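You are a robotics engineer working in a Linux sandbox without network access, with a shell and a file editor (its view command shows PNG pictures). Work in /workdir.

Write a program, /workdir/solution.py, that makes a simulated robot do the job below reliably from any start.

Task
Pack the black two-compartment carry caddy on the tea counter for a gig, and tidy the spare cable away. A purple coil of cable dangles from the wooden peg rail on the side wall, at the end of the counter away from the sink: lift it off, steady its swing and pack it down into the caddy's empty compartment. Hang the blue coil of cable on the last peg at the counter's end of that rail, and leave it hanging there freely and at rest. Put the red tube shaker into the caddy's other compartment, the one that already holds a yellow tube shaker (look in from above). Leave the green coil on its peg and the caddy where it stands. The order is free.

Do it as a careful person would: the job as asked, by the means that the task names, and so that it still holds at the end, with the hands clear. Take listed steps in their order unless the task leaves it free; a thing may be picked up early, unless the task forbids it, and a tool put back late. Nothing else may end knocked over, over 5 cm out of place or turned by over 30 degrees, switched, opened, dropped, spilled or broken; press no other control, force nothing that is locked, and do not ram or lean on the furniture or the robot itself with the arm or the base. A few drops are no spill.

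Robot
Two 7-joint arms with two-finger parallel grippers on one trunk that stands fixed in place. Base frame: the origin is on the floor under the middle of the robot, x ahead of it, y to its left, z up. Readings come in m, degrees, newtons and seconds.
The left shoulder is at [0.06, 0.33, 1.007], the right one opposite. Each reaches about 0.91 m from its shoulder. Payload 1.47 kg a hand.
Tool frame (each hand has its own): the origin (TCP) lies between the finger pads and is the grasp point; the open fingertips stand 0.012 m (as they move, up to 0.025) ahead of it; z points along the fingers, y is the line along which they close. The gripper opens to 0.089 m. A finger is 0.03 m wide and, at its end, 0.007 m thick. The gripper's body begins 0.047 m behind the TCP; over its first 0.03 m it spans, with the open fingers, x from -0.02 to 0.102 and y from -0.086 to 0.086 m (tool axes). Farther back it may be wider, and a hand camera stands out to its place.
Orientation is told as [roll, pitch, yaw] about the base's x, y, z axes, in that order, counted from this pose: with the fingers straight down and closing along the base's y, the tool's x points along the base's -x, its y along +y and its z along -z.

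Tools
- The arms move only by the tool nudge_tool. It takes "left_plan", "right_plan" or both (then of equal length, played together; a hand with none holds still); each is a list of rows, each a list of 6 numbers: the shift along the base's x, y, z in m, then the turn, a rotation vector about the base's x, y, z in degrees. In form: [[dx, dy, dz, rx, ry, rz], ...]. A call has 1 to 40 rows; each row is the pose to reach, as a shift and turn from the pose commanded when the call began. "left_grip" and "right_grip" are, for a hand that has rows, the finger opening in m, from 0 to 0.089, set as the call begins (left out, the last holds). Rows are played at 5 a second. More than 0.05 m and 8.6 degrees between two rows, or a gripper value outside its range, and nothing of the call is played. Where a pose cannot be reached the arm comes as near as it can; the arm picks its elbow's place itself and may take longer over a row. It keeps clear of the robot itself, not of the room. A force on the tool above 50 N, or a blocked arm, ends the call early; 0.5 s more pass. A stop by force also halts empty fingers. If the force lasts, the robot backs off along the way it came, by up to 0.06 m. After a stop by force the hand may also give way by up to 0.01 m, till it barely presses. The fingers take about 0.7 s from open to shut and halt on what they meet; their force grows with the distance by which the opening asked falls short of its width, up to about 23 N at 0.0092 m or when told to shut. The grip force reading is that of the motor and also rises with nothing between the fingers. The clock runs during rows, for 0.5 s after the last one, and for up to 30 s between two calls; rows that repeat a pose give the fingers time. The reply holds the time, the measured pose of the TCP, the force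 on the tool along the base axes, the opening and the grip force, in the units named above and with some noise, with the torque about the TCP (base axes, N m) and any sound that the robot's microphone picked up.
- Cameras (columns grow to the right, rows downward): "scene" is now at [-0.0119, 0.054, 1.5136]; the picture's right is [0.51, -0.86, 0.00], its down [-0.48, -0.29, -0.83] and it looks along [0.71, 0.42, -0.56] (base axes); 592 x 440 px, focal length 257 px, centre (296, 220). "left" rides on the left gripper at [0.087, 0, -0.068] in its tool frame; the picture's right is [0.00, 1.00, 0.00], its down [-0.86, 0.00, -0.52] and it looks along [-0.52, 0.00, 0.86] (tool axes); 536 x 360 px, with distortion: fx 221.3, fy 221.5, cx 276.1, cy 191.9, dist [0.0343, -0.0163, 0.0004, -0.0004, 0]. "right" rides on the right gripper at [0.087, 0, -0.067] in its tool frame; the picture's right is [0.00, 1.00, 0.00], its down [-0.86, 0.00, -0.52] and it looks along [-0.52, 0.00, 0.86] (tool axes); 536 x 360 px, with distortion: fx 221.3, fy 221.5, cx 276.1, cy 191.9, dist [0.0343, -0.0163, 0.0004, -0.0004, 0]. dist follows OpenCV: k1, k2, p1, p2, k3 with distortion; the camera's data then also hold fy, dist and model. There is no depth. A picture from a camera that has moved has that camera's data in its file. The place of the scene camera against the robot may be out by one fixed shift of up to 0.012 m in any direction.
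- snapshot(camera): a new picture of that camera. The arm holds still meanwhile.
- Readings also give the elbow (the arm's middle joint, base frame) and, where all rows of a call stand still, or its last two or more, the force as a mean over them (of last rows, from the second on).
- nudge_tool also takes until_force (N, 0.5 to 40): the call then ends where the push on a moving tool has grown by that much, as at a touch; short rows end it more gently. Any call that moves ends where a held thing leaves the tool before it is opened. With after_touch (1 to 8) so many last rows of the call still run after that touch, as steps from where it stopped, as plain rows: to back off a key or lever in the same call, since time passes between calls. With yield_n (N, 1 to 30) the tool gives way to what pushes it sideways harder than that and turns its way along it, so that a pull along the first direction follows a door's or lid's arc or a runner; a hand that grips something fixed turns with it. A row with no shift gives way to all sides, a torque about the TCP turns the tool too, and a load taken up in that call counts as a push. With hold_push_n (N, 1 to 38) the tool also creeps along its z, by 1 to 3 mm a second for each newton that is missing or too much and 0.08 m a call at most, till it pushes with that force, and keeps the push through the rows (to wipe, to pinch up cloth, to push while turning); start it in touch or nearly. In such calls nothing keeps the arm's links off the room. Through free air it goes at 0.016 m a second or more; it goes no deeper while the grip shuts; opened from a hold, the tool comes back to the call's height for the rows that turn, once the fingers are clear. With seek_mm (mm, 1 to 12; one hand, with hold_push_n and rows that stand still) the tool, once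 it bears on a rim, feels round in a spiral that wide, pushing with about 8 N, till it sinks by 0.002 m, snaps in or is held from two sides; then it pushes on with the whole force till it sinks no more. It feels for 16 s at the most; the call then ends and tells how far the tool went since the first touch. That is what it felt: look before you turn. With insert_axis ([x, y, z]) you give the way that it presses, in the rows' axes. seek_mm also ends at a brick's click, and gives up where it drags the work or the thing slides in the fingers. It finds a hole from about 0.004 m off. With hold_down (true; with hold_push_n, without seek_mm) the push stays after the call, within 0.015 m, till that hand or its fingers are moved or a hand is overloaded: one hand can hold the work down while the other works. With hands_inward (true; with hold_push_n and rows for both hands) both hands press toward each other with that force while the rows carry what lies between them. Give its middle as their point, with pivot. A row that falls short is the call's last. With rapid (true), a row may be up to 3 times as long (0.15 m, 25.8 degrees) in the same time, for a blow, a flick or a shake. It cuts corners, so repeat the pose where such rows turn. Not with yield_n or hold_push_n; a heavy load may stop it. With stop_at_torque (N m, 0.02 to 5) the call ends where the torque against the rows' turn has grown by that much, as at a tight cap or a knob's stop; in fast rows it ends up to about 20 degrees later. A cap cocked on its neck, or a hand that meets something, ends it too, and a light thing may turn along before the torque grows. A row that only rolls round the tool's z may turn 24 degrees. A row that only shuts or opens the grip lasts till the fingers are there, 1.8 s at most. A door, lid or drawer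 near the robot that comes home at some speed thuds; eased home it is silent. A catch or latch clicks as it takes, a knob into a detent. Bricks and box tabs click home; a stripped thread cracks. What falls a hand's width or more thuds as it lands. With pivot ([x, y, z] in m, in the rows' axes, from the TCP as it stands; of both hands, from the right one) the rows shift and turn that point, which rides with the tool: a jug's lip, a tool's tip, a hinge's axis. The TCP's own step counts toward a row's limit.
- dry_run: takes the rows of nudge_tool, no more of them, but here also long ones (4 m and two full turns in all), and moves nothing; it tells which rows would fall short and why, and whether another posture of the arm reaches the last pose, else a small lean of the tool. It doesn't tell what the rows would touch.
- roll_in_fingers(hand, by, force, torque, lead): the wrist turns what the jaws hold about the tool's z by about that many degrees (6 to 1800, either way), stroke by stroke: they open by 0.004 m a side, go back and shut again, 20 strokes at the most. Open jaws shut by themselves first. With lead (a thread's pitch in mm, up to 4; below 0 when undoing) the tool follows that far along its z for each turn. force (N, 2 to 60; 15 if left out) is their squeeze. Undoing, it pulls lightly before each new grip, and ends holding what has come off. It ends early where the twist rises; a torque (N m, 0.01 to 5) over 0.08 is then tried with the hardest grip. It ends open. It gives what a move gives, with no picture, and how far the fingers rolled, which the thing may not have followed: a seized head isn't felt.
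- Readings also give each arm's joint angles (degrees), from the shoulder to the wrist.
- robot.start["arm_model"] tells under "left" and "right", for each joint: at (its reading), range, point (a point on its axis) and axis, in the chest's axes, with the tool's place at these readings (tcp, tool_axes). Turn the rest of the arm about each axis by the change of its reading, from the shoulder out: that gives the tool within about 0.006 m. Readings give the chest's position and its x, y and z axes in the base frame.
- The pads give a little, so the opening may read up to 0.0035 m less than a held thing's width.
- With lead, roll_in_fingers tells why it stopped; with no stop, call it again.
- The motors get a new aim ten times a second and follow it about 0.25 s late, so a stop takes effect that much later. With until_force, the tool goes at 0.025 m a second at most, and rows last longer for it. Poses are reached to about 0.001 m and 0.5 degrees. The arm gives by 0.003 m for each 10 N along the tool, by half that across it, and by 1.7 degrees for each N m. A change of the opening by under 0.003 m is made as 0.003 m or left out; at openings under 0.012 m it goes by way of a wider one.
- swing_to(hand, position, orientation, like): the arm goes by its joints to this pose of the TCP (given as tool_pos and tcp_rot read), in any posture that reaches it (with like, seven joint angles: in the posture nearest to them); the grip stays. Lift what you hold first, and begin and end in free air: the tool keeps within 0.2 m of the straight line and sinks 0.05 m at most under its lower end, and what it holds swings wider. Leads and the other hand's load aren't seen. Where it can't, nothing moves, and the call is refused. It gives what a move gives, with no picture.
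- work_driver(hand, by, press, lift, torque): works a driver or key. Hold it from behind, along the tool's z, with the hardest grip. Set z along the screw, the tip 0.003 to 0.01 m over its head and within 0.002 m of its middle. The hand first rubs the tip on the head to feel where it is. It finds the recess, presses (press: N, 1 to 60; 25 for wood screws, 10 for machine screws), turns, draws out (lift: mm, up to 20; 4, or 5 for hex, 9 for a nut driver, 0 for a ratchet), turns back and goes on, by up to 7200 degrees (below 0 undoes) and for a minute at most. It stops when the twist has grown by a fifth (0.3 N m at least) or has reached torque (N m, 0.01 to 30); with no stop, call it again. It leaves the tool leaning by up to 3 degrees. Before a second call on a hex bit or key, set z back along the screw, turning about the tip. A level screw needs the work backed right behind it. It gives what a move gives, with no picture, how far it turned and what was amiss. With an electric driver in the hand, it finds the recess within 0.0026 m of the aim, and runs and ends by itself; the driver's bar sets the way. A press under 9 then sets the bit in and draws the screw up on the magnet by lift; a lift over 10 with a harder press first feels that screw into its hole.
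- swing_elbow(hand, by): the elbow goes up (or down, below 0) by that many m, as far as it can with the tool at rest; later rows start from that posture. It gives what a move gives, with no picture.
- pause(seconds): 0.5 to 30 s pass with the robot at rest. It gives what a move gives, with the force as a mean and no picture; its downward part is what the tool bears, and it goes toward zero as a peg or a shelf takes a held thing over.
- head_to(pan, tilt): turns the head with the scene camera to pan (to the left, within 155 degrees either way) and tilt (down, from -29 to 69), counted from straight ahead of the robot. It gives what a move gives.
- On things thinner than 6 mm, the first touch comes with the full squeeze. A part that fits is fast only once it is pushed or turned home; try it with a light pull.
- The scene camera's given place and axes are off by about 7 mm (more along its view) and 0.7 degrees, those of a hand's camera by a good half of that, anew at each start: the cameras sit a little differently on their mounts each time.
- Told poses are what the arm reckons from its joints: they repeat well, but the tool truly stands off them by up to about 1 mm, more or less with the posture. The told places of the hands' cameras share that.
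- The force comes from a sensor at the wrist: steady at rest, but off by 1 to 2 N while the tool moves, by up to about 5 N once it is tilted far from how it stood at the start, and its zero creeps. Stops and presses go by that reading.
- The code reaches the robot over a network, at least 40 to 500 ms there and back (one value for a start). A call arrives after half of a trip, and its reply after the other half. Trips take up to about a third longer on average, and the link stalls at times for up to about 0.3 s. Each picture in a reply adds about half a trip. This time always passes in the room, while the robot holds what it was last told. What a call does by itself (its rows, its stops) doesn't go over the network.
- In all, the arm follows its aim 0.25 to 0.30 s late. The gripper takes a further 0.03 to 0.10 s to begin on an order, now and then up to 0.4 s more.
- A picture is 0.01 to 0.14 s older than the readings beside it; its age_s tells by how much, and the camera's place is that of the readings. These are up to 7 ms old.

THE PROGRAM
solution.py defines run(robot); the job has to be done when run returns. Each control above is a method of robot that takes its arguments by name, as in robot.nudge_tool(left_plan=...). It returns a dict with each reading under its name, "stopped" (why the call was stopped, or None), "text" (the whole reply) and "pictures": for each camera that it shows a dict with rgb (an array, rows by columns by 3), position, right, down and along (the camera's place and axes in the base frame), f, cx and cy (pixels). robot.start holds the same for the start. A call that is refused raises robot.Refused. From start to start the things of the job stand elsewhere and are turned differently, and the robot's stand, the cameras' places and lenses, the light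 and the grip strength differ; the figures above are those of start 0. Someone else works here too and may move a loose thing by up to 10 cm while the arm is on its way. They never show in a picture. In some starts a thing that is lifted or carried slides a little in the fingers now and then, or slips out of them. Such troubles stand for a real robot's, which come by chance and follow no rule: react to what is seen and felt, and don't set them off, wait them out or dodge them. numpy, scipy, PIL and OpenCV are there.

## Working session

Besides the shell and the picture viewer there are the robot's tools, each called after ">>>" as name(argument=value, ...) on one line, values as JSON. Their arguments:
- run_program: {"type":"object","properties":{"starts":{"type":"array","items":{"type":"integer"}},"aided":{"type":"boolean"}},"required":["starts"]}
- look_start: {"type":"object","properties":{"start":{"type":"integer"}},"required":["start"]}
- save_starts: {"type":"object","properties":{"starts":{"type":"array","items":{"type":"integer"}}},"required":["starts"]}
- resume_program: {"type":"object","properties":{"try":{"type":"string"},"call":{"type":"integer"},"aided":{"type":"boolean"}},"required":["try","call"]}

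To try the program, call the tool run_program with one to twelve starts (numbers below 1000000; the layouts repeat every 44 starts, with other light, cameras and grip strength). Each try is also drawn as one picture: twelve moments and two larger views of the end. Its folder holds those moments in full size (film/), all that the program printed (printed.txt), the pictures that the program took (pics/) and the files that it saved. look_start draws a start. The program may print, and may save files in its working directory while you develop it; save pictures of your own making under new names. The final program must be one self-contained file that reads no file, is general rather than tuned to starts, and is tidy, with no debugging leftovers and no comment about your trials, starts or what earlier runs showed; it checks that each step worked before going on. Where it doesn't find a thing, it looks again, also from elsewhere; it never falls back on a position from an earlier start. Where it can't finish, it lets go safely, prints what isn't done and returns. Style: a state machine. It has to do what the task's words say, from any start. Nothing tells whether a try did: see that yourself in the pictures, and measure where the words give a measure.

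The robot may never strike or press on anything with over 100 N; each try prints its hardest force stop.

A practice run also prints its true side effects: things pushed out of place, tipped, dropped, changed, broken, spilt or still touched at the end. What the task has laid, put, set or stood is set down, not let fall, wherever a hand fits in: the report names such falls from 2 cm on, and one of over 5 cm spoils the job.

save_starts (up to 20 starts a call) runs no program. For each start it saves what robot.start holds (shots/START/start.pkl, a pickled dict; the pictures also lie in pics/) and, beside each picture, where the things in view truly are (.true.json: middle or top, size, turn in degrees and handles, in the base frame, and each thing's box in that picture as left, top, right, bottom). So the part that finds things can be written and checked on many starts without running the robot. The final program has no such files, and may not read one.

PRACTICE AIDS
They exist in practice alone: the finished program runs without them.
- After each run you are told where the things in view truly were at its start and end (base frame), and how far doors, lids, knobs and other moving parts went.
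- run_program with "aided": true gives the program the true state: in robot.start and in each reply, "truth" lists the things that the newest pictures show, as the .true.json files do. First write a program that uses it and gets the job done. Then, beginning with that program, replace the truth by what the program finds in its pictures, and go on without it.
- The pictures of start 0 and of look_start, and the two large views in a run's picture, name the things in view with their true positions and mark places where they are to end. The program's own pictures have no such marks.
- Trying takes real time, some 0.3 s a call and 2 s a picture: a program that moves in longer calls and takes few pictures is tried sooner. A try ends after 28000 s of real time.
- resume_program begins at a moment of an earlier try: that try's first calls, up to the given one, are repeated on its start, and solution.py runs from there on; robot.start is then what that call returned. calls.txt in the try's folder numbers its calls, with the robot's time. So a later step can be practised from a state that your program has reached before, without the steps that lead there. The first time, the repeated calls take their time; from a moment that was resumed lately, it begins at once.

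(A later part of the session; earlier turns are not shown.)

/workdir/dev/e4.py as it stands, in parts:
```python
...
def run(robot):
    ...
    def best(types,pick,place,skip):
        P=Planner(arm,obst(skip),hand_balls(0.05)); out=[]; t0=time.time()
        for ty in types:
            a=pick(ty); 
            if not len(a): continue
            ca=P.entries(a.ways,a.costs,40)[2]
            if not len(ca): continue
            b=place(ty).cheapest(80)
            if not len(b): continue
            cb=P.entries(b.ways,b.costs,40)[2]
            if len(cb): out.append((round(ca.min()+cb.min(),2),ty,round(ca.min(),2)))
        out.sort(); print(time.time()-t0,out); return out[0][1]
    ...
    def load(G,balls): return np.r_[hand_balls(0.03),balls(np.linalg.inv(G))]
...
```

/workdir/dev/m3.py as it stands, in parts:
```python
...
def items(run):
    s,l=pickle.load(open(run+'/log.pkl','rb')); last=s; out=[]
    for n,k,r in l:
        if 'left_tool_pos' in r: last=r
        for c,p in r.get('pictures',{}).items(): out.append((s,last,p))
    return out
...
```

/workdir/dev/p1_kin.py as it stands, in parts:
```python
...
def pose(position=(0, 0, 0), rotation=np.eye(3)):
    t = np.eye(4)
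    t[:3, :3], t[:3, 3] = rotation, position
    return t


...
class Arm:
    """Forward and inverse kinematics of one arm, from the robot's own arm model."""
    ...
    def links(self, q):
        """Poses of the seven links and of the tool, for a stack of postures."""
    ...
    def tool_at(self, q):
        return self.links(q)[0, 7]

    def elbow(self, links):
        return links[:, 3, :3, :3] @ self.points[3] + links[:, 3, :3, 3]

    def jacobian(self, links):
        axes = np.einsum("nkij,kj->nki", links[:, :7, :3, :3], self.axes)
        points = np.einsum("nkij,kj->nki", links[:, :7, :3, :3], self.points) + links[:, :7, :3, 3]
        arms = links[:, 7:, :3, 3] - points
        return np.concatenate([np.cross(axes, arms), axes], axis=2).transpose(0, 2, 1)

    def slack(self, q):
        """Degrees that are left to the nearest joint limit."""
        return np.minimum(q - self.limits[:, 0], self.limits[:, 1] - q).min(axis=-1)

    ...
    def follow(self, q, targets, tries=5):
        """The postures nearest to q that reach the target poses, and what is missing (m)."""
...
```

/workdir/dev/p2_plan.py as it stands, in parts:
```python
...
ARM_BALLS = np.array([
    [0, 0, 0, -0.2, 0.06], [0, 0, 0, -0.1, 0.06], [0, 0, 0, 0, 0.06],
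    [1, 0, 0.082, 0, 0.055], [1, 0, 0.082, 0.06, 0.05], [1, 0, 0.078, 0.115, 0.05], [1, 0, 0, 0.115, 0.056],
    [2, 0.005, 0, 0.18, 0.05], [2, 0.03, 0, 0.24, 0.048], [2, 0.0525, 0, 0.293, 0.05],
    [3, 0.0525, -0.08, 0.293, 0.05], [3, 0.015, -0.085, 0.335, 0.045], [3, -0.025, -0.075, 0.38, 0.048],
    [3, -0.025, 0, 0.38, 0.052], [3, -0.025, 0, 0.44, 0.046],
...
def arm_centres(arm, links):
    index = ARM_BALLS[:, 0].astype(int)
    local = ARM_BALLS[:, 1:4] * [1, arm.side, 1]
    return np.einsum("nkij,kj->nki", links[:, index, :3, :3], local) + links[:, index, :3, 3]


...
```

View /workdir/start0/pics/000_scene.png

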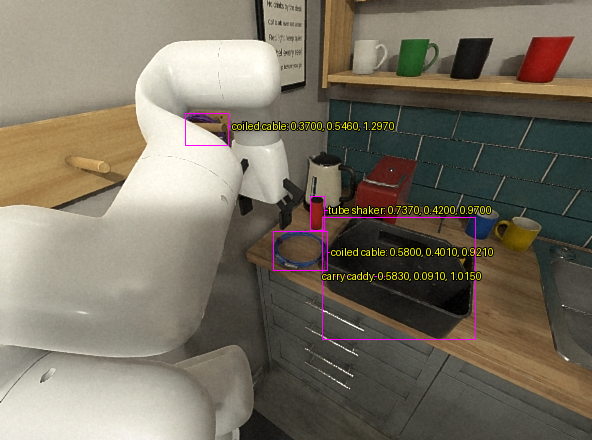

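```bash
cd /workdir; cat tab.py; cat dev/viz.py; cat mont.py; cat shots/0/pics/000_scene.true.json | head -c 2500; ls shots/0 shots/0/pics; python3 -c "
import pickle
s=pickle.load(open('shots/0/start.pkl','rb')); print(s.keys())"
```

```text
import pickle, json, numpy as np, sys
def frame(t):
    c=[x for x in t if x['name']=='coiled cable' and x['tilt']>80]
    a=np.radians(c[0]['yaw']); R=np.array([[np.cos(a),np.sin(a),0],[-np.sin(a),np.cos(a),0],[0,0,1]])
    c.sort(key=lambda x:-(R@x['centre'])[0])
    o=np.array(c[0]['centre'])*[1,1,0]-R.T@[0,0.041,0]
    return c[0]['yaw'],R,o
if __name__=='__main__':
  for s in [42,43]:
    d=pickle.load(open(f'shots/{s}/start.pkl','rb'))
    t=json.load(open(f'shots/{s}/pics/000_scene.true.json'))['things']
    yaw,R,o=frame(t)
    out=['%d yaw %d base %s'%(s,yaw,np.round(R@-o,2)[:2])]
    for x in t:
        p=x.get('centre',x.get('top'))
        if x['name'] in('tube shaker','carry caddy') or (x['name']=='coiled cable' and x['tilt']<80):
            out.append('%s %s %s'%(x['name'][:4] if p[2]!=0.974 else 'yel',np.round(R@(np.array(p)-o),2).tolist()[:2],round(x.get('yaw',0)-yaw) if x['name']!='tube shaker' else x['tilt']))
    print(' | '.join(out), np.round(d['left_tool_pos'],2) if s>31 else '', np.round(d['right_tool_pos'],2) if s>31 else '')
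import numpy as np, cv2, json, sys
sys.path.insert(0,'/workdir')
from tab import frame
from mont import montage
def room(s):
    t=json.load(open(f'/workdir/shots/{s%44}/pics/000_scene.true.json'))['things']
    yaw,R,o=frame(t); return R.T,o
class Pic:
    def __init__(s,f,start):
        s.im=cv2.imread(f); c=json.load(open(f[:-4]+'.json')); s.c=c
        R,o=room(start)
        s.p=R.T@(np.array(c['position'])-o); s.A=np.array([c['right'],c['down'],c['along']])@R
        s.K=np.array([[c['f'],0,c['cx']],[0,c.get('fy',c['f']),c['cy']],[0,0,1]]); s.d=np.array(c.get('dist',[0]*5),float)
    def proj(s,P):
        Q=(np.asarray(P,float).reshape(-1,3)-s.p)@s.A.T
        uv=cv2.projectPoints(Q,np.zeros(3),np.zeros(3),s.K,s.d)[0].reshape(-1,2)
        uv[(Q[:,2]<0.01)|(np.hypot(Q[:,0],Q[:,1])>1.9*Q[:,2])]=np.nan; return uv
    def ray(s,uv):
        n=cv2.undistortPoints(np.array(uv,float).reshape(-1,1,2),s.K,s.d).reshape(-1,2); d=np.c_[n,np.ones(len(n))]@s.A; return d/np.linalg.norm(d,axis=1)[:,None]
    def hit(s,uv,ax,v):
        d=s.ray(uv); return s.p+d*((v-s.p[ax])/d[:,ax])[:,None]
    def draw(s,lines,k=2,gamma=1,crop=None):
        im=(255*(s.im/255.)**gamma).astype(np.uint8); im=cv2.resize(im,None,fx=k,fy=k,interpolation=cv2.INTER_CUBIC)
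        for L in lines:
            L=np.array(L,float); L=np.concatenate([np.linspace(a,b,12) for a,b in zip(L[:-1],L[1:])]); uv=(s.proj(L)+0.5)*k-0.5
            for a,b in zip(uv[:-1],uv[1:]):
                if np.isfinite(a+b).all(): cv2.line(im,tuple(np.round(a*16).astype(int)),tuple(np.round(b*16).astype(int)),(0,255,0),1,cv2.LINE_AA,4)
        if crop: im=im[crop[1]*k:crop[3]*k,crop[0]*k:crop[2]*k]
        return im
def tri(obs):
    A=np.zeros((3,3));b=np.zeros(3)
    for p,uv in obs:
        d=p.ray([uv])[0]; M=np.eye(3)-np.outer(d,d); A+=M;b+=M@p.p
    X=np.linalg.solve(A,b); return np.round(X,4),[np.round(np.linalg.norm(p.proj(X)[0]-uv),1) for p,uv in obs]
def rrect(c,hx,hy,r,z):
    out=[]
    for k,(sx,sy) in enumerate([(1,1),(-1,1),(-1,-1),(1,-1)]):
        for a in np.radians(np.linspace(90*k,90*k+90,5)): out.append([c[0]+sx*(hx-r)+r*np.cos(a),c[1]+sy*(hy-r)+r*np.sin(a),z])
    return out+out[:1]
import sys, numpy as np, cv2
def montage(ims, cols, scale=1.0):
    h=max(i.shape[0] for i in ims); w=max(i.shape[1] for i in ims)
    rows=(len(ims)+cols-1)//cols
    M=np.zeros((rows*h,cols*w,3),np.uint8)
    for k,i in enumerate(ims):
        M[k//cols*h:k//cols*h+i.shape[0],k%cols*w:k%cols*w+i.shape[1]]=i
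    if scale!=1: M=cv2.resize(M,None,fx=scale,fy=scale,interpolation=cv2.INTER_AREA if scale<1 else cv2.INTER_CUBIC)
    return M
if __name__=='__main__':
    out=sys.argv[1]; cols=int(sys.argv[2]); sc=float(sys.argv[3])
    ims=[]
    for f in sys.argv[4:]:
        i=cv2.imread(f); cv2.putText(i,f[-34:],(3,14),0,0.45,(0,255,255),1); ims.append(i)
    cv2.imwrite(out,montage(ims,cols,sc))
{"time_s": 0.0, "things": [{"name": "coiled cable", "centre": [0.37, 0.546, 1.297], "size": [0.205, 0.201, 0.032], "yaw": 0.0, "tilt": 89, "foot_top_z": [1.169, 1.425], "box": [185, 113, 228, 145]}, {"name": "coiled cable", "centre": [0.58, 0.401, 0.921], "size": [0.205, 0.201, 0.032], "yaw": 180.0, "tilt": 0, "foot_top_z": [0.905, 0.938], "box": [273, 231, 327, 270]}, {"name": "right cable peg", "top": [0.37, 0.505, 1.374], "size": [0.02, 0.1], "yaw": 0.0}, {"name": "tube shaker", "centre": [0.737, 0.42, 0.97], "size": [0.048, 0.048, 0.12], "yaw": 24.0, "tilt": 0, "foot_top_z": [0.91, 1.03], "box": [310, 196, 324, 230]}, {"name": "carry caddy", "centre": [0.583, 0.091, 1.015], "size": [0.36, 0.26, 0.21], "yaw": 90.0, "tilt": 0, "foot_top_z": [0.91, 1.12], "handles": [[0.583, 0.091, 1.108]], "box": [322, 217, 475, 339]}]}shots/0:
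pics
start.pkl

shots/0/pics:
000_left.json
000_left.png
000_left.true.json
000_right.json
000_right.png
000_right.true.json
000_scene.json
000_scene.png
000_scene.true.json
dict_keys(['stopped', 'text', 't', 'left_tool_pos', 'left_tcp_rot', 'left_ft_force', 'left_torque', 'left_opening', 'left_grasp_force', 'left_joint angles', 'left_elbow', 'right_tool_pos', 'right_tcp_rot', 'right_ft_force', 'right_torque', 'right_opening', 'right_grasp_force', 'right_joint angles', 'right_elbow', 'chest position', 'chest axes', 'head pan, tilt', 'pictures', 'arm_model'])
```

```bash
cd /workdir/dev; python3 - <<'E'
import re
s=open('p2_plan.py').read()
s=s.replace('''    index = ARM_BALLS[:, 0].astype(int)
    local = ARM_BALLS[:, 1:4] * [1, arm.side, 1]
    return np.einsum("nkij,kj->nki", links[:, index, :3, :3], local) + links[:, index, :3, 3]''','''    own = links[:, ARM_BALLS[:, 0].astype(int)]
    return np.einsum("nkij,kj->nki", own[..., :3, :3], ARM_BALLS[:, 1:4] * [1, arm.side, 1]) + own[..., :3, 3]''')
open('p2_plan.py','w').write(s)
E
cat > fake.py <<'E'
import pickle, json, sys, numpy as np, importlib.util
from scipy.spatial.transform import Rotation
sys.path.insert(0,'/workdir')
def load(path='/workdir/solution.py'):
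    sp=importlib.util.spec_from_file_location('sol',path); m=importlib.util.module_from_spec(sp); sp.loader.exec_module(m); return m
class Fake:
    class Refused(Exception): pass
    def __init__(s,S,n):
        s.S=S; s.start=pickle.load(open(f'/workdir/shots/{n}/start.pkl','rb'))
        s.start['truth']=json.load(open(f'/workdir/shots/{n}/pics/000_scene.true.json'))['things']
        st=s.start; chest=S.pose(st['chest position'],np.array(st['chest axes']).T)
        s.A={h:S.Arm(h,st['arm_model'][h],chest) for h in('left','right')}
        s.q={h:np.array(st[h+'_joint angles']) for h in s.A}; s.op={h:0.089 for h in s.A}; s.t=0
    def read(s):
        r={k:v for k,v in s.start.items() if k not in('pictures','arm_model')}
        for h,a in s.A.items():
            T=a.tool_at(s.q[h]); r[h+'_tool_pos']=list(T[:3,3]); r[h+'_tcp_rot']=list(Rotation.from_matrix(T[:3,:3]@s.S.TOOL_DOWN).as_euler('xyz',degrees=True))
            r[h+'_joint angles']=list(s.q[h]); r[h+'_opening']=s.op[h]
        r['t']=round(s.t,1); return r
    def nudge_tool(s,**k):
        for h,a in s.A.items():
            if h+'_plan' in k:
                T=a.tool_at(s.q[h]); prev=np.zeros(6)
                for row in k[h+'_plan']:
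                    row=np.array(row); assert np.linalg.norm((row-prev)[:3])<=0.05 and np.linalg.norm((row-prev)[3:])<=8.6,row-prev; prev=row
                    s.q[h]=a.follow(s.q[h],s.S.pose(T[:3,3]+row[:3],Rotation.from_rotvec(row[3:],degrees=True).as_matrix()@T[:3,:3]))[0][0]; s.t+=0.2
                s.op[h]=k.get(h+'_grip',s.op[h])
        s.t+=0.7; return s.read()
    def swing_elbow(s,hand,by):
        a=s.A[hand]; q=s.q[hand][None]; L=a.links(q); T=L[:,7]; z0=a.elbow(L)[0,2]
        for _ in range(200):
            L=a.links(q); z=a.elbow(L)[0,2]
            if abs(z-z0)>abs(by)-0.003: break
            f=np.linalg.svd(a.jacobian(L))[2][:,-1]
            c=[a.follow(q+sg*1.0*f,T,2)[0] for sg in(1,-1)]; zz=[np.sign(by)*(a.elbow(a.links(x))[0,2]-z) for x in c]
            i=int(np.argmax(zz))
            if zz[i]<1e-4 or a.slack(c[i])[0]<3: break
            q=c[i]
        s.q[hand]=q[0]; s.t+=2; return s.read()
    def pause(s,seconds): s.t+=seconds; return s.read()
    def head_to(s,pan,tilt): return s.read()
    def snapshot(s,camera): return {'pictures':s.start['pictures'],'truth':[]}
if __name__=='__main__':
    S=load(); S.run(Fake(S,int(sys.argv[1])))
E
cat p1_kin.py p2_plan.py p3_world.py e4.py > ../solution.py; cd /tmp; time python3 /workdir/dev/fake.py 0 2>&1 | cut -c1-220 | grep -v '^\[\]\|  F'
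```

```text
11.453702211380005 [(np.float64(0.09), (-30, -1), np.float64(0.0)), (np.float64(0.09), (-30, 1), np.float64(0.0)), (np.float64(0.09), (30, -1), np.float64(0.0)), (np.float64(0.09), (30, 1), np.float64(0.0)), (np.float64(
  grip 0.05 0.1 [0.0, 0.0, 0.0] None
route 1.6230220794677734 ['T', 'T']
  mv err 0.0000 0.0 None F [0.0, 0.0, 0.0] op 0.05 0.1 t 4.2 []
   pred [ 0. -0. -0.  0.  0. -0. -0.]
  mv err 0.0000 0.0 None F [0.0, 0.0, 0.0] op 0.05 0.1 t 7.1 []
   pred [ 0. -0. -0.  0. -0. -0. -0.]
  mv err 0.0001 0.0 None F [0.0, 0.0, 0.0] op 0.05 0.1 t 10.8 []
  grip 0.0 0.1 [0.0, 0.0, 0.0] None
  mv err 0.0000 0.0 None F [0.0, 0.0, 0.0] op 0.0 0.1 t 14.8 []
  mv err 0.0001 0.0 None F [0.0, 0.0, 0.0] op 0.0 0.1 t 16.9 []
route 2.1576061248779297 ['T', 'T']
  mv err 0.0000 0.0 None F [0.0, 0.0, 0.0] op 0.0 0.1 t 21.4 []
   pred [-0.  0. -0. -0.  0.  0. -0.]
  mv err 0.0000 0.0 None F [0.0, 0.0, 0.0] op 0.0 0.1 t 24.1 []
   pred [-0.  0.  0. -0.  0.  0. -0.]
  mv err 0.0001 0.0 None F [0.0, 0.0, 0.0] op 0.0 0.1 t 27.2 []
  mv err 0.0000 0.0 None F [0.0, 0.0, 0.0] op 0.0 0.1 t 29.3 []
  grip 0.04 0.1 [0.0, 0.0, 0.0] None
  mv err 0.0000 0.0 None F [0.0, 0.0, 0.0] op 0.04 0.1 t 34.1 []
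6.357079744338989 [(np.float64(0.0), (-30, -1), np.float64(0.0)), (np.float64(0.0), (-30, 1), np.float64(0.0)), (np.float64(0.0), (-15, -1), np.float64(0.0)), (np.float64(0.0), (-15, 1), np.float64(0.0)), (np.float64(0.0
  grip 0.05 0.1 [0.0, 0.0, 0.0] None
route 1.0229439735412598 [-0.03427648627600299, 'T', 'T']
  mv err 0.0000 0.0 None F [0.0, 0.0, 0.0] op 0.05 0.1 t 43.1 []
   pred [-0.  0.  0. -0. -0.  0.  0.]
  mv err 0.0000 0.0 None F [0.0, 0.0, 0.0] op 0.05 0.1 t 47.4 []
   pred [-0. -0.  0. -0.  0.  0. -0.]
  mv err 0.0000 0.0 None F [0.0, 0.0, 0.0] op 0.05 0.1 t 51.1 []
  grip 0.0 0.1 [0.0, 0.0, 0.0] None
  mv err 0.0000 0.0 None F [0.0, 0.0, 0.0] op 0.0 0.1 t 54.9 []
route 2.645040273666382 ['T', 'T']
  mv err 0.0001 0.0 None F [0.0, 0.0, 0.0] op 0.0 0.1 t 58.4 []
   pred [-0. -0.  0. -0.  0.  0. -0.]
  mv err 0.0000 0.0 None F [0.0, 0.0, 0.0] op 0.0 0.1 t 61.5 []
   pred [-0. -0. -0.  0.  0. -0. -0.]
  mv err 0.0001 0.0 None F [0.0, 0.0, 0.0] op 0.0 0.1 t 64.4 []
  mv err 0.0000 0.0 None F [0.0, 0.0, 0.0] op 0.0 0.1 t 66.7 []
  grip 0.05 0.1 [0.0, 0.0, 0.0] None
  mv err 0.0000 0.0 None F [0.0, 0.0, 0.0] op 0.05 0.1 t 71.7 []
real	0m30.382s
user	0m28.061s
sys	0m0.955s
```

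```bash
cd /workdir/dev; sed -i 's/out.append((round(ca.min()+cb.min(),2),ty,round(ca.min(),2)))/out.append((round(float(ca.min()+cb.min()+0.003*abs(ty[0])),2),ty,round(float(ca.min()),2)))/' e4.py; cat p1_kin.py p2_plan.py p3_world.py e4.py > ../solution.py; cd /tmp; time python3 /workdir/dev/fake.py 1 2>&1 | cut -c1-260 | grep -v '^\[\]\|  F\|mv err\|pred\|grip'
```

```text
11.80641794204712 [(0.18, (-30, -1), 0.0), (0.18, (-30, 1), 0.0), (0.21, (-15, -1), 0.05), (0.21, (-15, 1), 0.05), (0.21, (15, -1), 0.05), (0.21, (15, 1), 0.05), (0.23, (45, -1), 0.01), (0.28, (30, 1), 0.1), (0.29, (30, -1), 0.11), (0.31, (-45, 1), 0.1), (0.38
route 2.109996795654297 ['T', 'T']
route 2.301795721054077 ['T', 'T']
6.123459339141846 [(0.0, (0, -1), 0.0), (0.04, (-15, -1), 0.0), (0.04, (15, -1), 0.0), (0.04, (15, 1), 0.0), (0.09, (30, -1), 0.0), (0.09, (30, 1), 0.0), (0.14, (45, -1), 0.0), (0.14, (45, 1), 0.0), (0.44, (-45, -1), 0.16), (0.46, (-45, 1), 0.16), (0.68, (0, 1
route 1.0166351795196533 ['T', 'T']
route 2.4745421409606934 ['T', 'T']
real	0m29.954s
user	0m28.322s
sys	0m0.882s
```

>>> run_program(starts=[0,1], aided=true)

```text
start 0: the program ran to its end; ended at 133 s after 60 calls; force stops 0; side effects: none; picture: runs/009_start0/film.png
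truly, at the start (base frame, m): coiled cable middle [0.37, 0.546, 1.297], turned 0.0 degrees; coiled cable middle [0.58, 0.401, 0.921], turned 180.0 degrees; right cable peg top [0.37, 0.505, 1.374], turned 0.0 degrees; tube shaker middle [0.737, 0.42, 0.97], turned 24.0 degrees; carry caddy middle [0.583, 0.091, 1.015], turned 90.0 degrees
truly, at the end (base frame, m): coiled cable middle [0.54, 0.094, 1.002], turned -128.0 degrees; coiled cable middle [0.371, 0.524, 1.302], turned 180.0 degrees; right cable peg top [0.37, 0.505, 1.374], turned 0.0 degrees; coiled cable middle [-0.09, 0.546, 1.297], turned 0.0 degrees
truly, parts that move: coffee machine pod lever turns from 0 (shut) to 95 (open) degrees: -0 at the start, -0 to -0 on the way, -0 at the end; coffee machine brew button slides from 0 (shut) to 2 (open) mm: -0 at the start, -0 to -0 on the way, -0 at the end; top tea counter drawer slides from 0 (shut) to 475 (open) mm: 0 at the start, 0 to 0 on the way, 0 at the end; kettle switch turns from 0 (shut) to 14 (open) degrees: -0 at the start, -0 to -0 on the way, -0 at the end; kettle lid turns from 0 (shut) to 82 (open) degrees: -0 at the start, -0 to -0 on the way, -0 at the end; second tea counter drawer slides from 0 (shut) to 475 (open) mm: 0 at the start, 0 to 0 on the way, 0 at the end
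37, 0.42, 0.97], 0), ([0.667, -0.043, 0.974], 0)]
  grip 0.0404 0.0 [-0.5, 0.2, 0.8] None
  mv err 0.0004 0.4 None F [-0.6, 0.1, 0.4] op 0.0404 0.1 t 64.1 []
  F [-0.4, 0.0, 0.5] [-0.02, 0.02, -0.04]
[([0.54, 0.094, 1.002], 66), ([0.58, 0.401, 0.921], 0), ([0.737, 0.42, 0.97], 0), ([0.668, -0.043, 0.974], 0)]
6.06612491607666 [(0.0, (0, -1), 0.0), (0.0, (0, 1), 0.0), (0.04, (-15, -1), 0.0), (0.04, (15, -1), 0.0), (0.04, (15, 1), 0.0), (0.05, (-15, 1), 0.0), (0.09, (-30, -1), 0.0), (0.09, (-30, 1), 0.0), (0.09, (30, -1), 0.0), (0.09, (30, 1), 0.0), (0.26, (45, -1), 0.0), (0.26, (45, 1), 0.0), (0.27, (-45, -1), 0.01), (0.28, (-45, 1), 0.01)]
  grip 0.0504 0.1 [-0.5, 0.0, 0.4] None
route 2.241227149963379 ['T', -0.08594923578957014, 'T']
  mv err 0.0009 0.2 None F [-0.8, 0.1, 0.3] op 0.0504 0.1 t 81.0 []
   pred [-0.  0.  0. -0.  0.  0.  0.]
  mv err 0.0003 0.1 None F [-0.3, 0.3, 0.6] op 0.0504 0.1 t 87.2 []
   pred [-0.  0.  0. -0.  0.  0. -0.]
  F [-0.3, 0.3, 0.6] [-0.04, -0.04, 0.0]
[([0.54, 0.094, 1.002], 66), ([0.58, 0.401, 0.921], 0), ([0.737, 0.42, 0.97], 0)]
  mv err 0.0006 0.1 None F [0.0, 0.0, 0.4] op 0.0504 0.1 t 94.3 []
  grip 0.0228 22.6 [1.0, 1.9, 2.4] None
  mv err 0.0005 0.3 None F [-0.2, 0.1, -1.9] op 0.0228 22.8 t 98.6 []
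  F [-0.1, 0.2, -2.0] [-0.06, 0.18, 0.0]
[([0.54, 0.094, 1.002], 66), ([0.575, 0.396, 0.989], 1), ([0.737, 0.42, 0.97], 0)]
route 5.366926193237305 ['T', 0.01929364364913244, 'T']
  mv err 0.0007 0.2 None F [-0.2, 0.1, -1.7] op 0.0228 22.7 t 110.4 []
   pred [ 0.  1.  0. -0. -0.  0.  0.]
  mv err 0.0001 0.1 None F [-0.4, 0.4, -2.4] op 0.0228 22.9 t 114.1 []
   pred [ 0.  0. -0. -0. -0.  0.  0.]
  F [0.1, 0.3, -2.3] [-0.05, 0.14, 0.01]
[([0.54, 0.094, 1.002], 66), ([0.363, 0.41, 1.351], 90), ([-0.09, 0.546, 1.297], 89)]
  mv err 0.0009 0.1 None F [-0.4, 0.3, -2.1] op 0.0228 22.7 t 119.5 []
  mv err 0.0109 0.2 stopped in row 8 (left hand): the force on the tool changed by as much as was asked; the commanded pose now lies on the row's line, as far along as the tool got F [-0.1, 0.5, -1.3] op 0.0228 23.5 t 121.9 ['stopped in row 8 (left hand)']
  F [-0.2, 0.4, -1.6] [-0.09, 0.1, -0.01]
[([0.54, 0.094, 1.002], 66), ([0.363, 0.525, 1.303], 90), ([0.737, 0.42, 0.97], 0), ([-0.09, 0.546, 1.297], 89)]
  grip 0.05 0.0 [-0.2, 0.2, 0.5] None
  mv err 0.0006 0.1 None F [-0.2, 0.4, 0.5] op 0.05 0.1 t 129.5 []
  F [-0.2, 0.4, 0.4] [-0.05, -0.01, -0.04]
[([0.54, 0.094, 1.002], 66), ([0.371, 0.524, 1.302], 89), ([-0.09, 0.546, 1.297], 89)]

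start 1: the program ran to its end; ended at 113 s after 59 calls; force stops 0; side effects: none; picture: runs/009_start1/film.png
truly, at the start (base frame, m): coiled cable middle [0.719, 0.054, 1.297], turned -45.0 degrees; coiled cable middle [0.762, -0.199, 0.921], turned 135.0 degrees; right cable peg top [0.689, 0.025, 1.374], turned -45.0 degrees; tube shaker middle [0.897, -0.287, 0.97], turned -78.0 degrees; coiled cable middle [0.393, 0.379, 1.297], turned -45.0 degrees; carry caddy middle [0.545, -0.421, 1.015], turned 45.0 degrees; tube shaker middle [0.51, -0.575, 0.974], turned -45.0 degrees
truly, at the end (base frame, m): coiled cable middle [0.518, -0.384, 1.002], turned -173.0 degrees; coiled cable middle [0.705, 0.042, 1.302], turned 137.0 degrees; right cable peg top [0.689, 0.025, 1.374], turned -45.0 degrees; tube shaker middle [0.897, -0.287, 0.97], turned -78.0 degrees; coiled cable middle [0.393, 0.379, 1.297], turned -45.0 degrees
truly, parts that move: coffee machine pod lever turns from 0 (shut) to 95 (open) degrees: -0 at the start, -0 to -0 on the way, -0 at the end; coffee machine brew button slides from 0 (shut) to 2 (open) mm: -0 at the start, -0 to -0 on the way, -0 at the end; top tea counter drawer slides from 0 (shut) to 475 (open) mm: 0 at the start, 0 to 0 on the way, 0 at the end; kettle switch turns from 0 (shut) to 14 (open) degrees: -0 at the start, -0 to -0 on the way, -0 at the end; kettle lid turns from 0 (shut) to 82 (open) degrees: -0 at the start, -0 to -0 on the way, -0 at the end; second tea counter drawer slides from 0 (shut) to 475 (open) mm: 0 at the start, 0 to 0 on the way, 0 at the end
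.97], 0), ([0.393, 0.379, 1.297], 89), ([0.51, -0.576, 0.974], 0)]
6.743366956710815 [(0.0, (0, -1), 0.0), (0.04, (-15, -1), 0.0), (0.04, (15, -1), 0.0), (0.04, (15, 1), 0.0), (0.09, (30, -1), 0.0), (0.09, (30, 1), 0.0), (0.14, (45, -1), 0.0), (0.14, (45, 1), 0.0), (0.44, (-45, -1), 0.16), (0.46, (-45, 1), 0.16), (0.68, (0, 1), 0.68), (0.86, (-30, -1), 0.77), (0.86, (-30, 1), 0.77), (1.85, (-15, 1), 1.81)]
  grip 0.0496 0.0 [-0.2, -0.1, 0.3] None
route 0.9654626846313477 ['T', 'T']
  mv err 0.0007 0.3 None F [-0.1, -0.5, 0.2] op 0.0496 0.2 t 71.2 []
   pred [ 2.  0. -2. -0. -0.  0.  0.]
  mv err 0.0006 0.2 None F [0.2, 0.1, 0.2] op 0.0501 0.1 t 76.1 []
   pred [ 0.  0. -0. -0.  0.  0.  0.]
  F [0.2, 0.0, 0.4] [-0.02, 0.03, 0.01]
[([0.518, -0.384, 1.002], 64), ([0.762, -0.199, 0.921], 0), ([0.897, -0.287, 0.97], 0), ([0.393, 0.379, 1.297], 89)]
  mv err 0.0005 0.1 None F [0.2, -0.3, 0.1] op 0.0496 0.1 t 82.5 []
  grip 0.0272 28.1 [-2.2, -1.1, 2.1] None
  mv err 0.0009 0.4 None F [0.2, -0.2, -2.0] op 0.0272 28.4 t 86.3 []
  F [0.3, -0.2, -2.0] [0.08, 0.24, 0.01]
[([0.518, -0.384, 1.002], 64), ([0.759, -0.195, 0.99], 0), ([0.897, -0.287, 0.97], 0), ([0.393, 0.379, 1.297], 89)]
route 2.986699342727661 ['T', 'T']
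  mv err 0.0010 0.4 None F [0.3, -0.2, -2.1] op 0.0269 28.0 t 94.2 []
   pred [-2. -0.  2. -0.  1.  1. -1.]
route 2.4102792739868164 ['T', 'T']
  mv err 0.0007 0.5 None F [0.0, -0.2, -2.0] op 0.0269 27.9 t 97.9 []
   pred [-0.  0.  1. -0. -0. -0.  1.]
  mv err 0.0013 0.6 None F [-0.2, -0.4, -1.8] op 0.026 28.6 t 99.6 []
   pred [-0. -0. -0.  0.  1.  1. -1.]
  F [0.1, -0.2, -2.2] [0.12, 0.1, 0.05]
[([0.518, -0.384, 1.002], 64), ([0.621, -0.038, 1.353], 88), ([0.897, -0.287, 0.97], 0), ([0.393, 0.379, 1.297], 89)]
  mv err 0.0008 0.3 None F [0.4, -0.3, -2.1] op 0.026 27.7 t 103.4 []
  mv err 0.0081 0.3 stopped in row 9 (right hand): the force on the tool changed by as much as was asked; the commanded pose now lies on the row's line, as far along as the tool got F [-0.1, -0.3, -1.1] op 0.026 27.9 t 105.8 ['stopped in row 9 (right hand)']
  F [0.2, -0.3, -1.7] [0.07, 0.11, 0.1]
[([0.518, -0.384, 1.002], 64), ([0.702, 0.044, 1.302], 89), ([0.897, -0.287, 0.97], 0), ([0.393, 0.379, 1.297], 89)]
  grip 0.0501 0.1 [0.1, -0.3, 0.3] None
  mv err 0.0008 0.3 None F [-0.2, -0.2, 0.8] op 0.0501 0.1 t 111.5 []
  F [0.0, 0.0, 0.7] [-0.04, -0.01, 0.02]
[([0.518, -0.384, 1.002], 64), ([0.705, 0.042, 1.302], 89), ([0.897, -0.287, 0.97], 0), ([0.393, 0.379, 1.297], 89)]
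```

View /workdir/runs/009_start0/film.png

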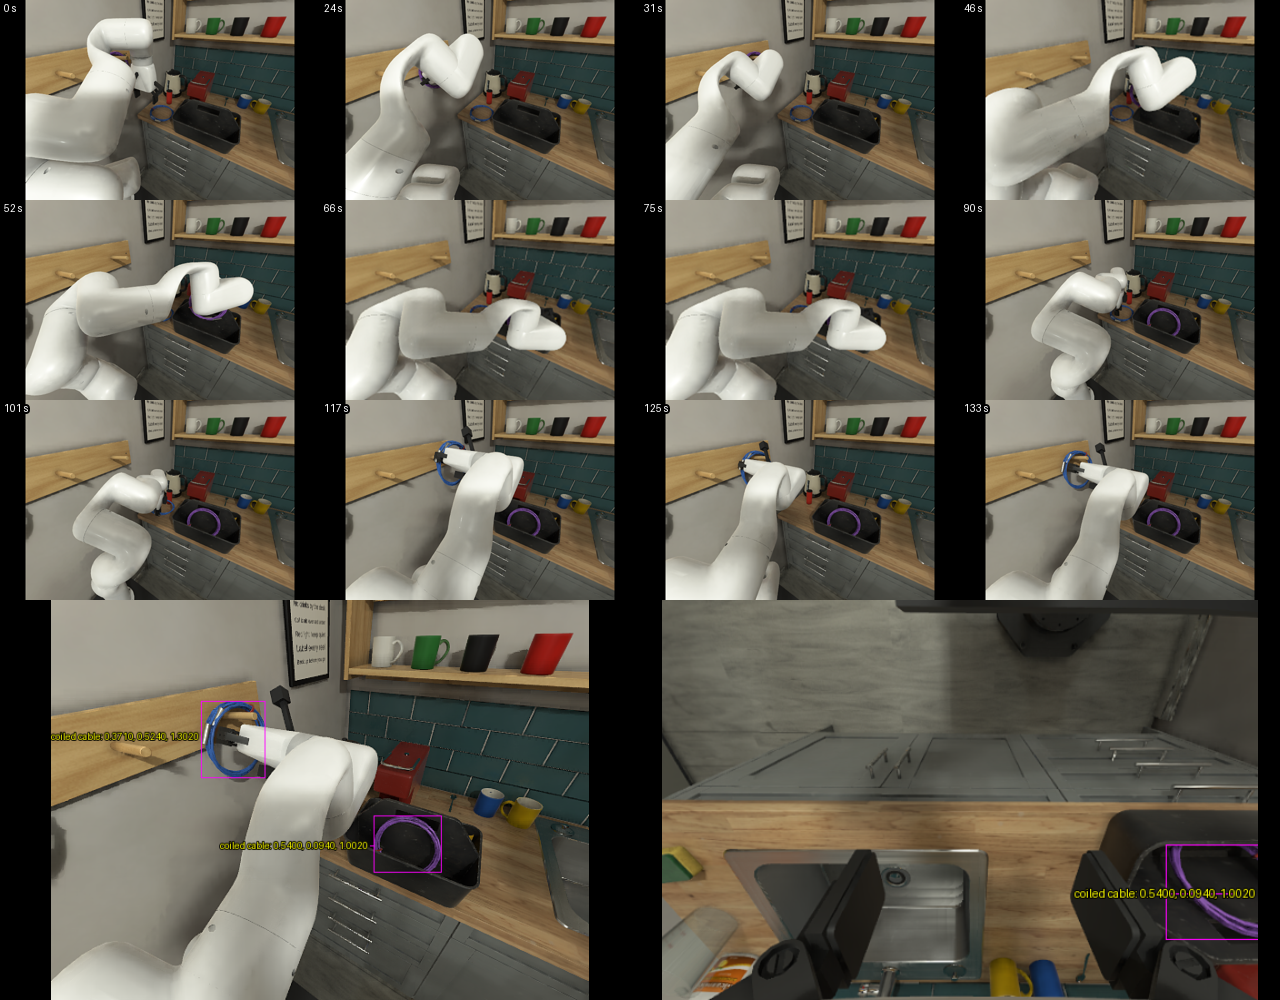

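```bash
cd /workdir; head -32 runs/009_start0/printed.txt | cut -c1-200; echo; head -32 runs/009_start1/printed.txt | cut -c1-200; ls runs/009_start0/pics | grep png
```

```text
11.43886947631836 [(0.18, (-30, -1), 0.0), (0.18, (-30, 1), 0.0), (0.18, (30, -1), 0.0), (0.18, (30, 1), 0.0), (0.21, (-15, 1), 0.05), (0.21, (15, -1), 0.05), (0.21, (15, 1), 0.05), (0.23, (45, -1), 0
  grip 0.05 0.0 [0.0, 0.0, 0.1] None
route 1.6476020812988281 ['T', 'T']
  mv err 0.0006 0.3 None F [-0.1, 0.2, 0.1] op 0.05 0.1 t 17.7 []
   pred [ 0.  0.  0. -0. -0.  0. -0.]
  mv err 0.0003 0.5 None F [-0.2, 0.2, 0.1] op 0.05 0.0 t 21.0 []
   pred [ 0. -0. -0. -0. -0. -0.  1.]
  F [-0.3, 0.0, 0.2] [-0.02, -0.04, -0.04]
[([0.37, 0.546, 1.297], 89), ([0.58, 0.401, 0.921], 0), ([0.737, 0.42, 0.97], 0)]
  mv err 0.0008 0.1 None F [-0.3, 0.3, 0.5] op 0.05 0.1 t 28.6 []
  F [-0.3, 0.4, 0.3] [-0.06, -0.03, -0.06]
[([0.37, 0.546, 1.297], 89), ([0.58, 0.401, 0.921], 0), ([0.737, 0.42, 0.97], 0)]
  grip 0.0288 22.4 [2.8, 0.6, 5.2] None
  mv err 0.0036 0.5 None F [-0.5, 0.9, -2.3] op 0.0288 22.9 t 35.1 []
  mv err 0.0006 0.3 None F [-0.6, 0.5, -1.9] op 0.0288 22.8 t 37.4 []
  F [-0.5, 0.1, -2.1] [-0.07, 0.16, -0.08]
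[([0.366, 0.409, 1.348], 88), ([0.58, 0.401, 0.921], 0), ([0.737, 0.42, 0.97], 0)]
route 2.112104892730713 ['T', 'T']
  mv err 0.0007 0.4 None F [-0.4, 0.3, -2.1] op 0.0288 22.6 t 46.5 []
   pred [-0.  0.  0. -0. -0.  1.  0.]
  mv err 0.0006 0.3 None F [-0.5, 0.2, -1.8] op 0.0288 23.1 t 49.5 []
   pred [-0. -0. -0.  0. -0. -1.  0.]
  F [-0.6, 0.3, -1.8] [0.03, 0.02, -0.08]
[([0.522, 0.098, 1.16], 76), ([0.58, 0.401, 0.921], 0), ([0.737, 0.42, 0.97], 0), ([0.667, -0.043, 0.974], 0)]
  mv err 0.0005 0.3 None F [-0.5, 0.6, -1.8] op 0.0288 22.5 t 54.9 []
  mv err 0.0081 0.5 stopped in row 6 (left hand): the force on the tool changed by as much as was asked; the commanded pose now lies on the row's line, as far along as the tool got F [-0.1, 0.6, 0.2] 
  F [0.0, 0.4, 0.6] [0.02, 0.03, -0.05]
[([0.523, 0.099, 1.008], 77), ([0.58, 0.401, 0.921], 0), ([0.737, 0.42, 0.97], 0), ([0.667, -0.043, 0.974], 0)]
  grip 0.0404 0.0 [-0.5, 0.2, 0.8] None
  mv err 0.0004 0.4 None F [-0.6, 0.1, 0.4] op 0.0404 0.1 t 64.1 []
  F [-0.4, 0.0, 0.5] [-0.02, 0.02, -0.04]
[([0.54, 0.094, 1.002], 66), ([0.58, 0.401, 0.921], 0), ([0.737, 0.42, 0.97], 0), ([0.668, -0.043, 0.974], 0)]

11.433368444442749 [(0.18, (-30, -1), 0.0), (0.18, (-30, 1), 0.0), (0.21, (-15, -1), 0.05), (0.21, (-15, 1), 0.05), (0.21, (15, -1), 0.05), (0.21, (15, 1), 0.05), (0.23, (45, -1), 0.01), (0.28, (30, 1
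  grip 0.0501 0.1 [0.0, -0.2, 0.2] None
route 2.5326015949249268 ['T', 'T']
  mv err 0.0004 0.3 None F [0.4, -0.3, 0.2] op 0.0501 0.0 t 18.4 []
   pred [ 2. -0. -1.  0. -1.  0.  0.]
  mv err 0.0003 0.3 None F [0.1, 0.0, 0.0] op 0.0501 0.1 t 22.5 []
   pred [ 1. -0. -1.  0.  0. -0. -0.]
  F [-0.1, 0.0, 0.1] [0.01, -0.07, 0.01]
[([0.719, 0.054, 1.297], 89), ([0.762, -0.199, 0.921], 0), ([0.897, -0.287, 0.97], 0), ([0.393, 0.379, 1.297], 89)]
  mv err 0.0005 0.1 None F [0.0, -0.4, 0.0] op 0.0501 0.1 t 28.6 []
  F [-0.3, -0.3, 0.1] [0.02, -0.08, 0.0]
[([0.719, 0.054, 1.297], 89), ([0.762, -0.199, 0.921], 0), ([0.897, -0.287, 0.97], 0), ([0.393, 0.379, 1.297], 89)]
  grip 0.0288 28.0 [0.4, -0.3, 3.3] None
  mv err 0.0034 0.8 None F [-0.1, -0.1, -2.5] op 0.0288 27.9 t 33.3 []
  mv err 0.0002 0.1 None F [-0.1, -0.2, -2.2] op 0.0288 28.4 t 35.3 []
  F [0.0, -0.1, -2.1] [0.11, 0.13, 0.02]
[([0.619, -0.041, 1.348], 88), ([0.762, -0.199, 0.921], 0), ([0.897, -0.287, 0.97], 0), ([0.393, 0.379, 1.297], 89)]
route 2.2554616928100586 ['T', 'T']
  mv err 0.0007 0.4 None F [-0.3, 0.1, -2.3] op 0.0288 28.1 t 42.7 []
   pred [-1. -0.  1.  0.  0. -0.  0.]
  mv err 0.0005 0.3 None F [-0.2, 0.0, -2.1] op 0.0288 27.7 t 45.8 []
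   pred [-0. -0.  0.  0.  0. -0. -0.]
  F [0.0, 0.1, -2.1] [0.02, -0.07, -0.01]
[([0.506, -0.372, 1.16], 74), ([0.762, -0.199, 0.921], 0), ([0.897, -0.287, 0.97], 0), ([0.393, 0.379, 1.297], 89)]
  mv err 0.0007 0.2 None F [-0.2, -0.2, -2.1] op 0.0283 28.1 t 49.7 []
  mv err 0.0072 0.2 stopped in row 6 (right hand): the force on the tool changed by as much as was asked; the commanded pose now lies on the row's line, as far along as the tool got F [0.1, 0.0, -0.1]
  F [-0.1, 0.3, -1.6] [0.03, -0.03, -0.02]
[([0.509, -0.374, 1.006], 74), ([0.762, -0.199, 0.921], 0), ([0.897, -0.287, 0.97], 0), ([0.393, 0.379, 1.297], 89), ([0.51, -0.575, 0.974], 0)]
  grip 0.0395 0.0 [-0.2, 0.1, 0.3] None
  mv err 0.0007 0.2 None F [-0.2, -0.1, 0.2] op 0.0395 0.0 t 57.0 []
  F [0.0, 0.0, 0.2] [-0.03, 0.0, 0.01]
[([0.518, -0.384, 1.002], 64), ([0.762, -0.199, 0.921], 0), ([0.897, -0.287, 0.97], 0), ([0.393, 0.379, 1.297], 89), ([0.51, -0.576, 0.974], 0)]
000_left.png
000_right.png
000_scene.png
007_left.png
008_scene.png
012_left.png
013_scene.png
019_left.png
020_scene.png
026_left.png
027_scene.png
032_left.png
033_scene.png
038_left.png
039_scene.png
048_left.png
049_scene.png
055_left.png
056_scene.png
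062_left.png
064_scene.png
069_left.png
070_scene.png
075_left.png
076_scene.png
```

```bash
cd /workdir; python3 mont.py /tmp/m.png 3 0.8 runs/009_start0/pics/0{07,12,19,26,32,38,48,55,62,69,75}_left.png
```

```text
(no output)
```

View /tmp/m.png

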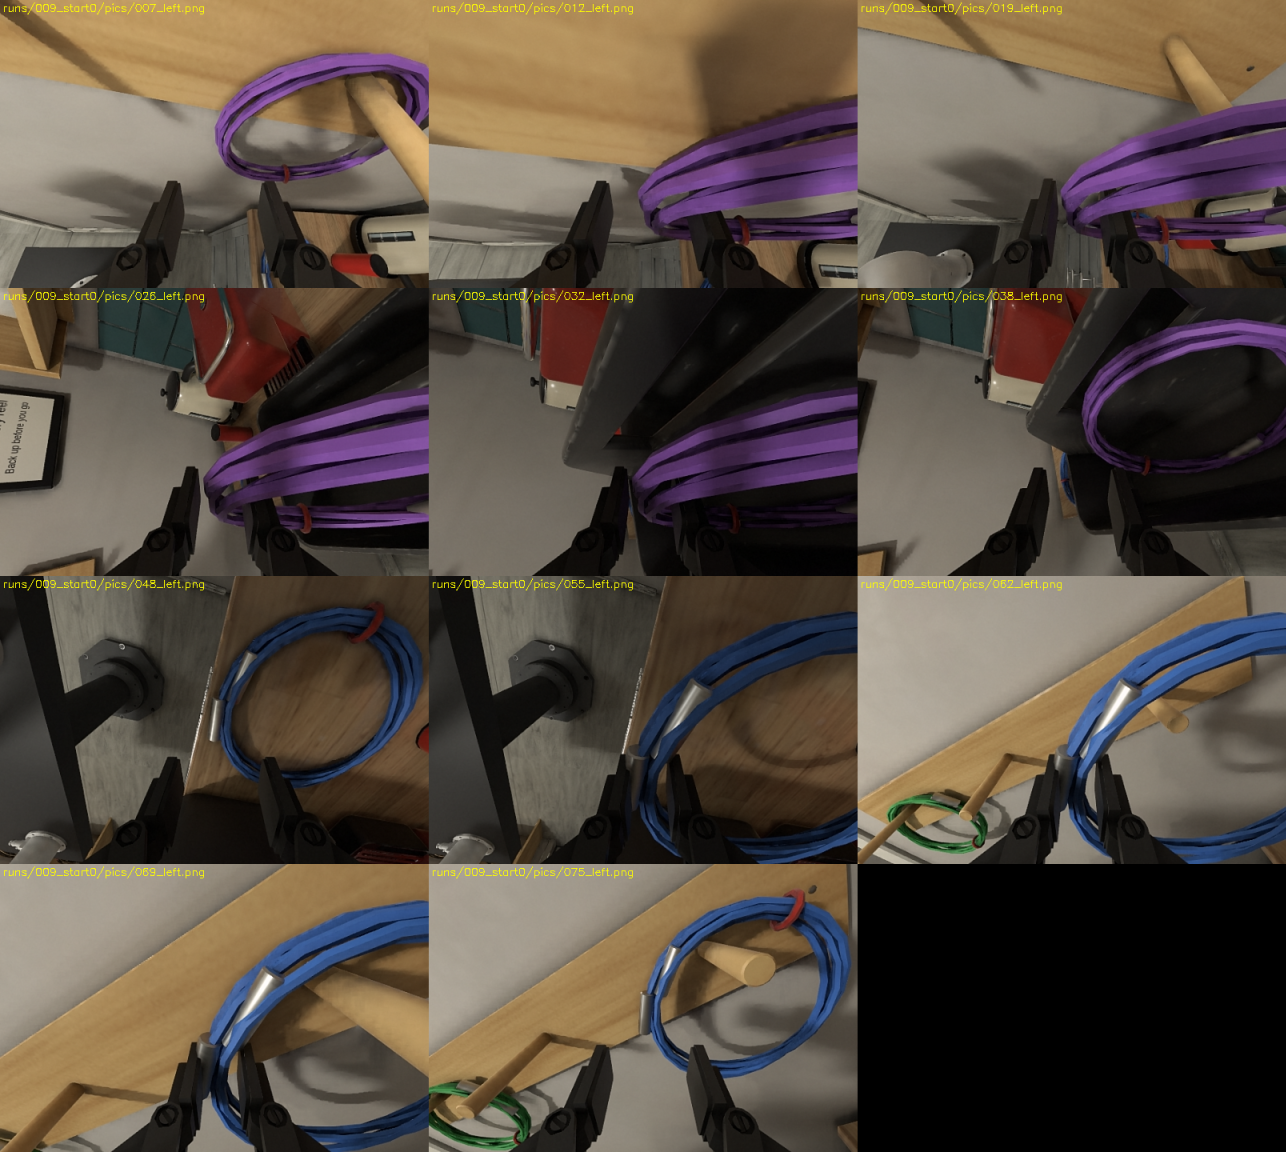

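```bash
cd /workdir; python3 mont.py /tmp/m.png 5 0.5 $(for s in 1 2 3 4 5 6 7 8 9 10 12 13 17 20 22 27 31 33 35 40; do echo shots/$s/pics/000_scene.png; done)
```

```text
(no output)
```

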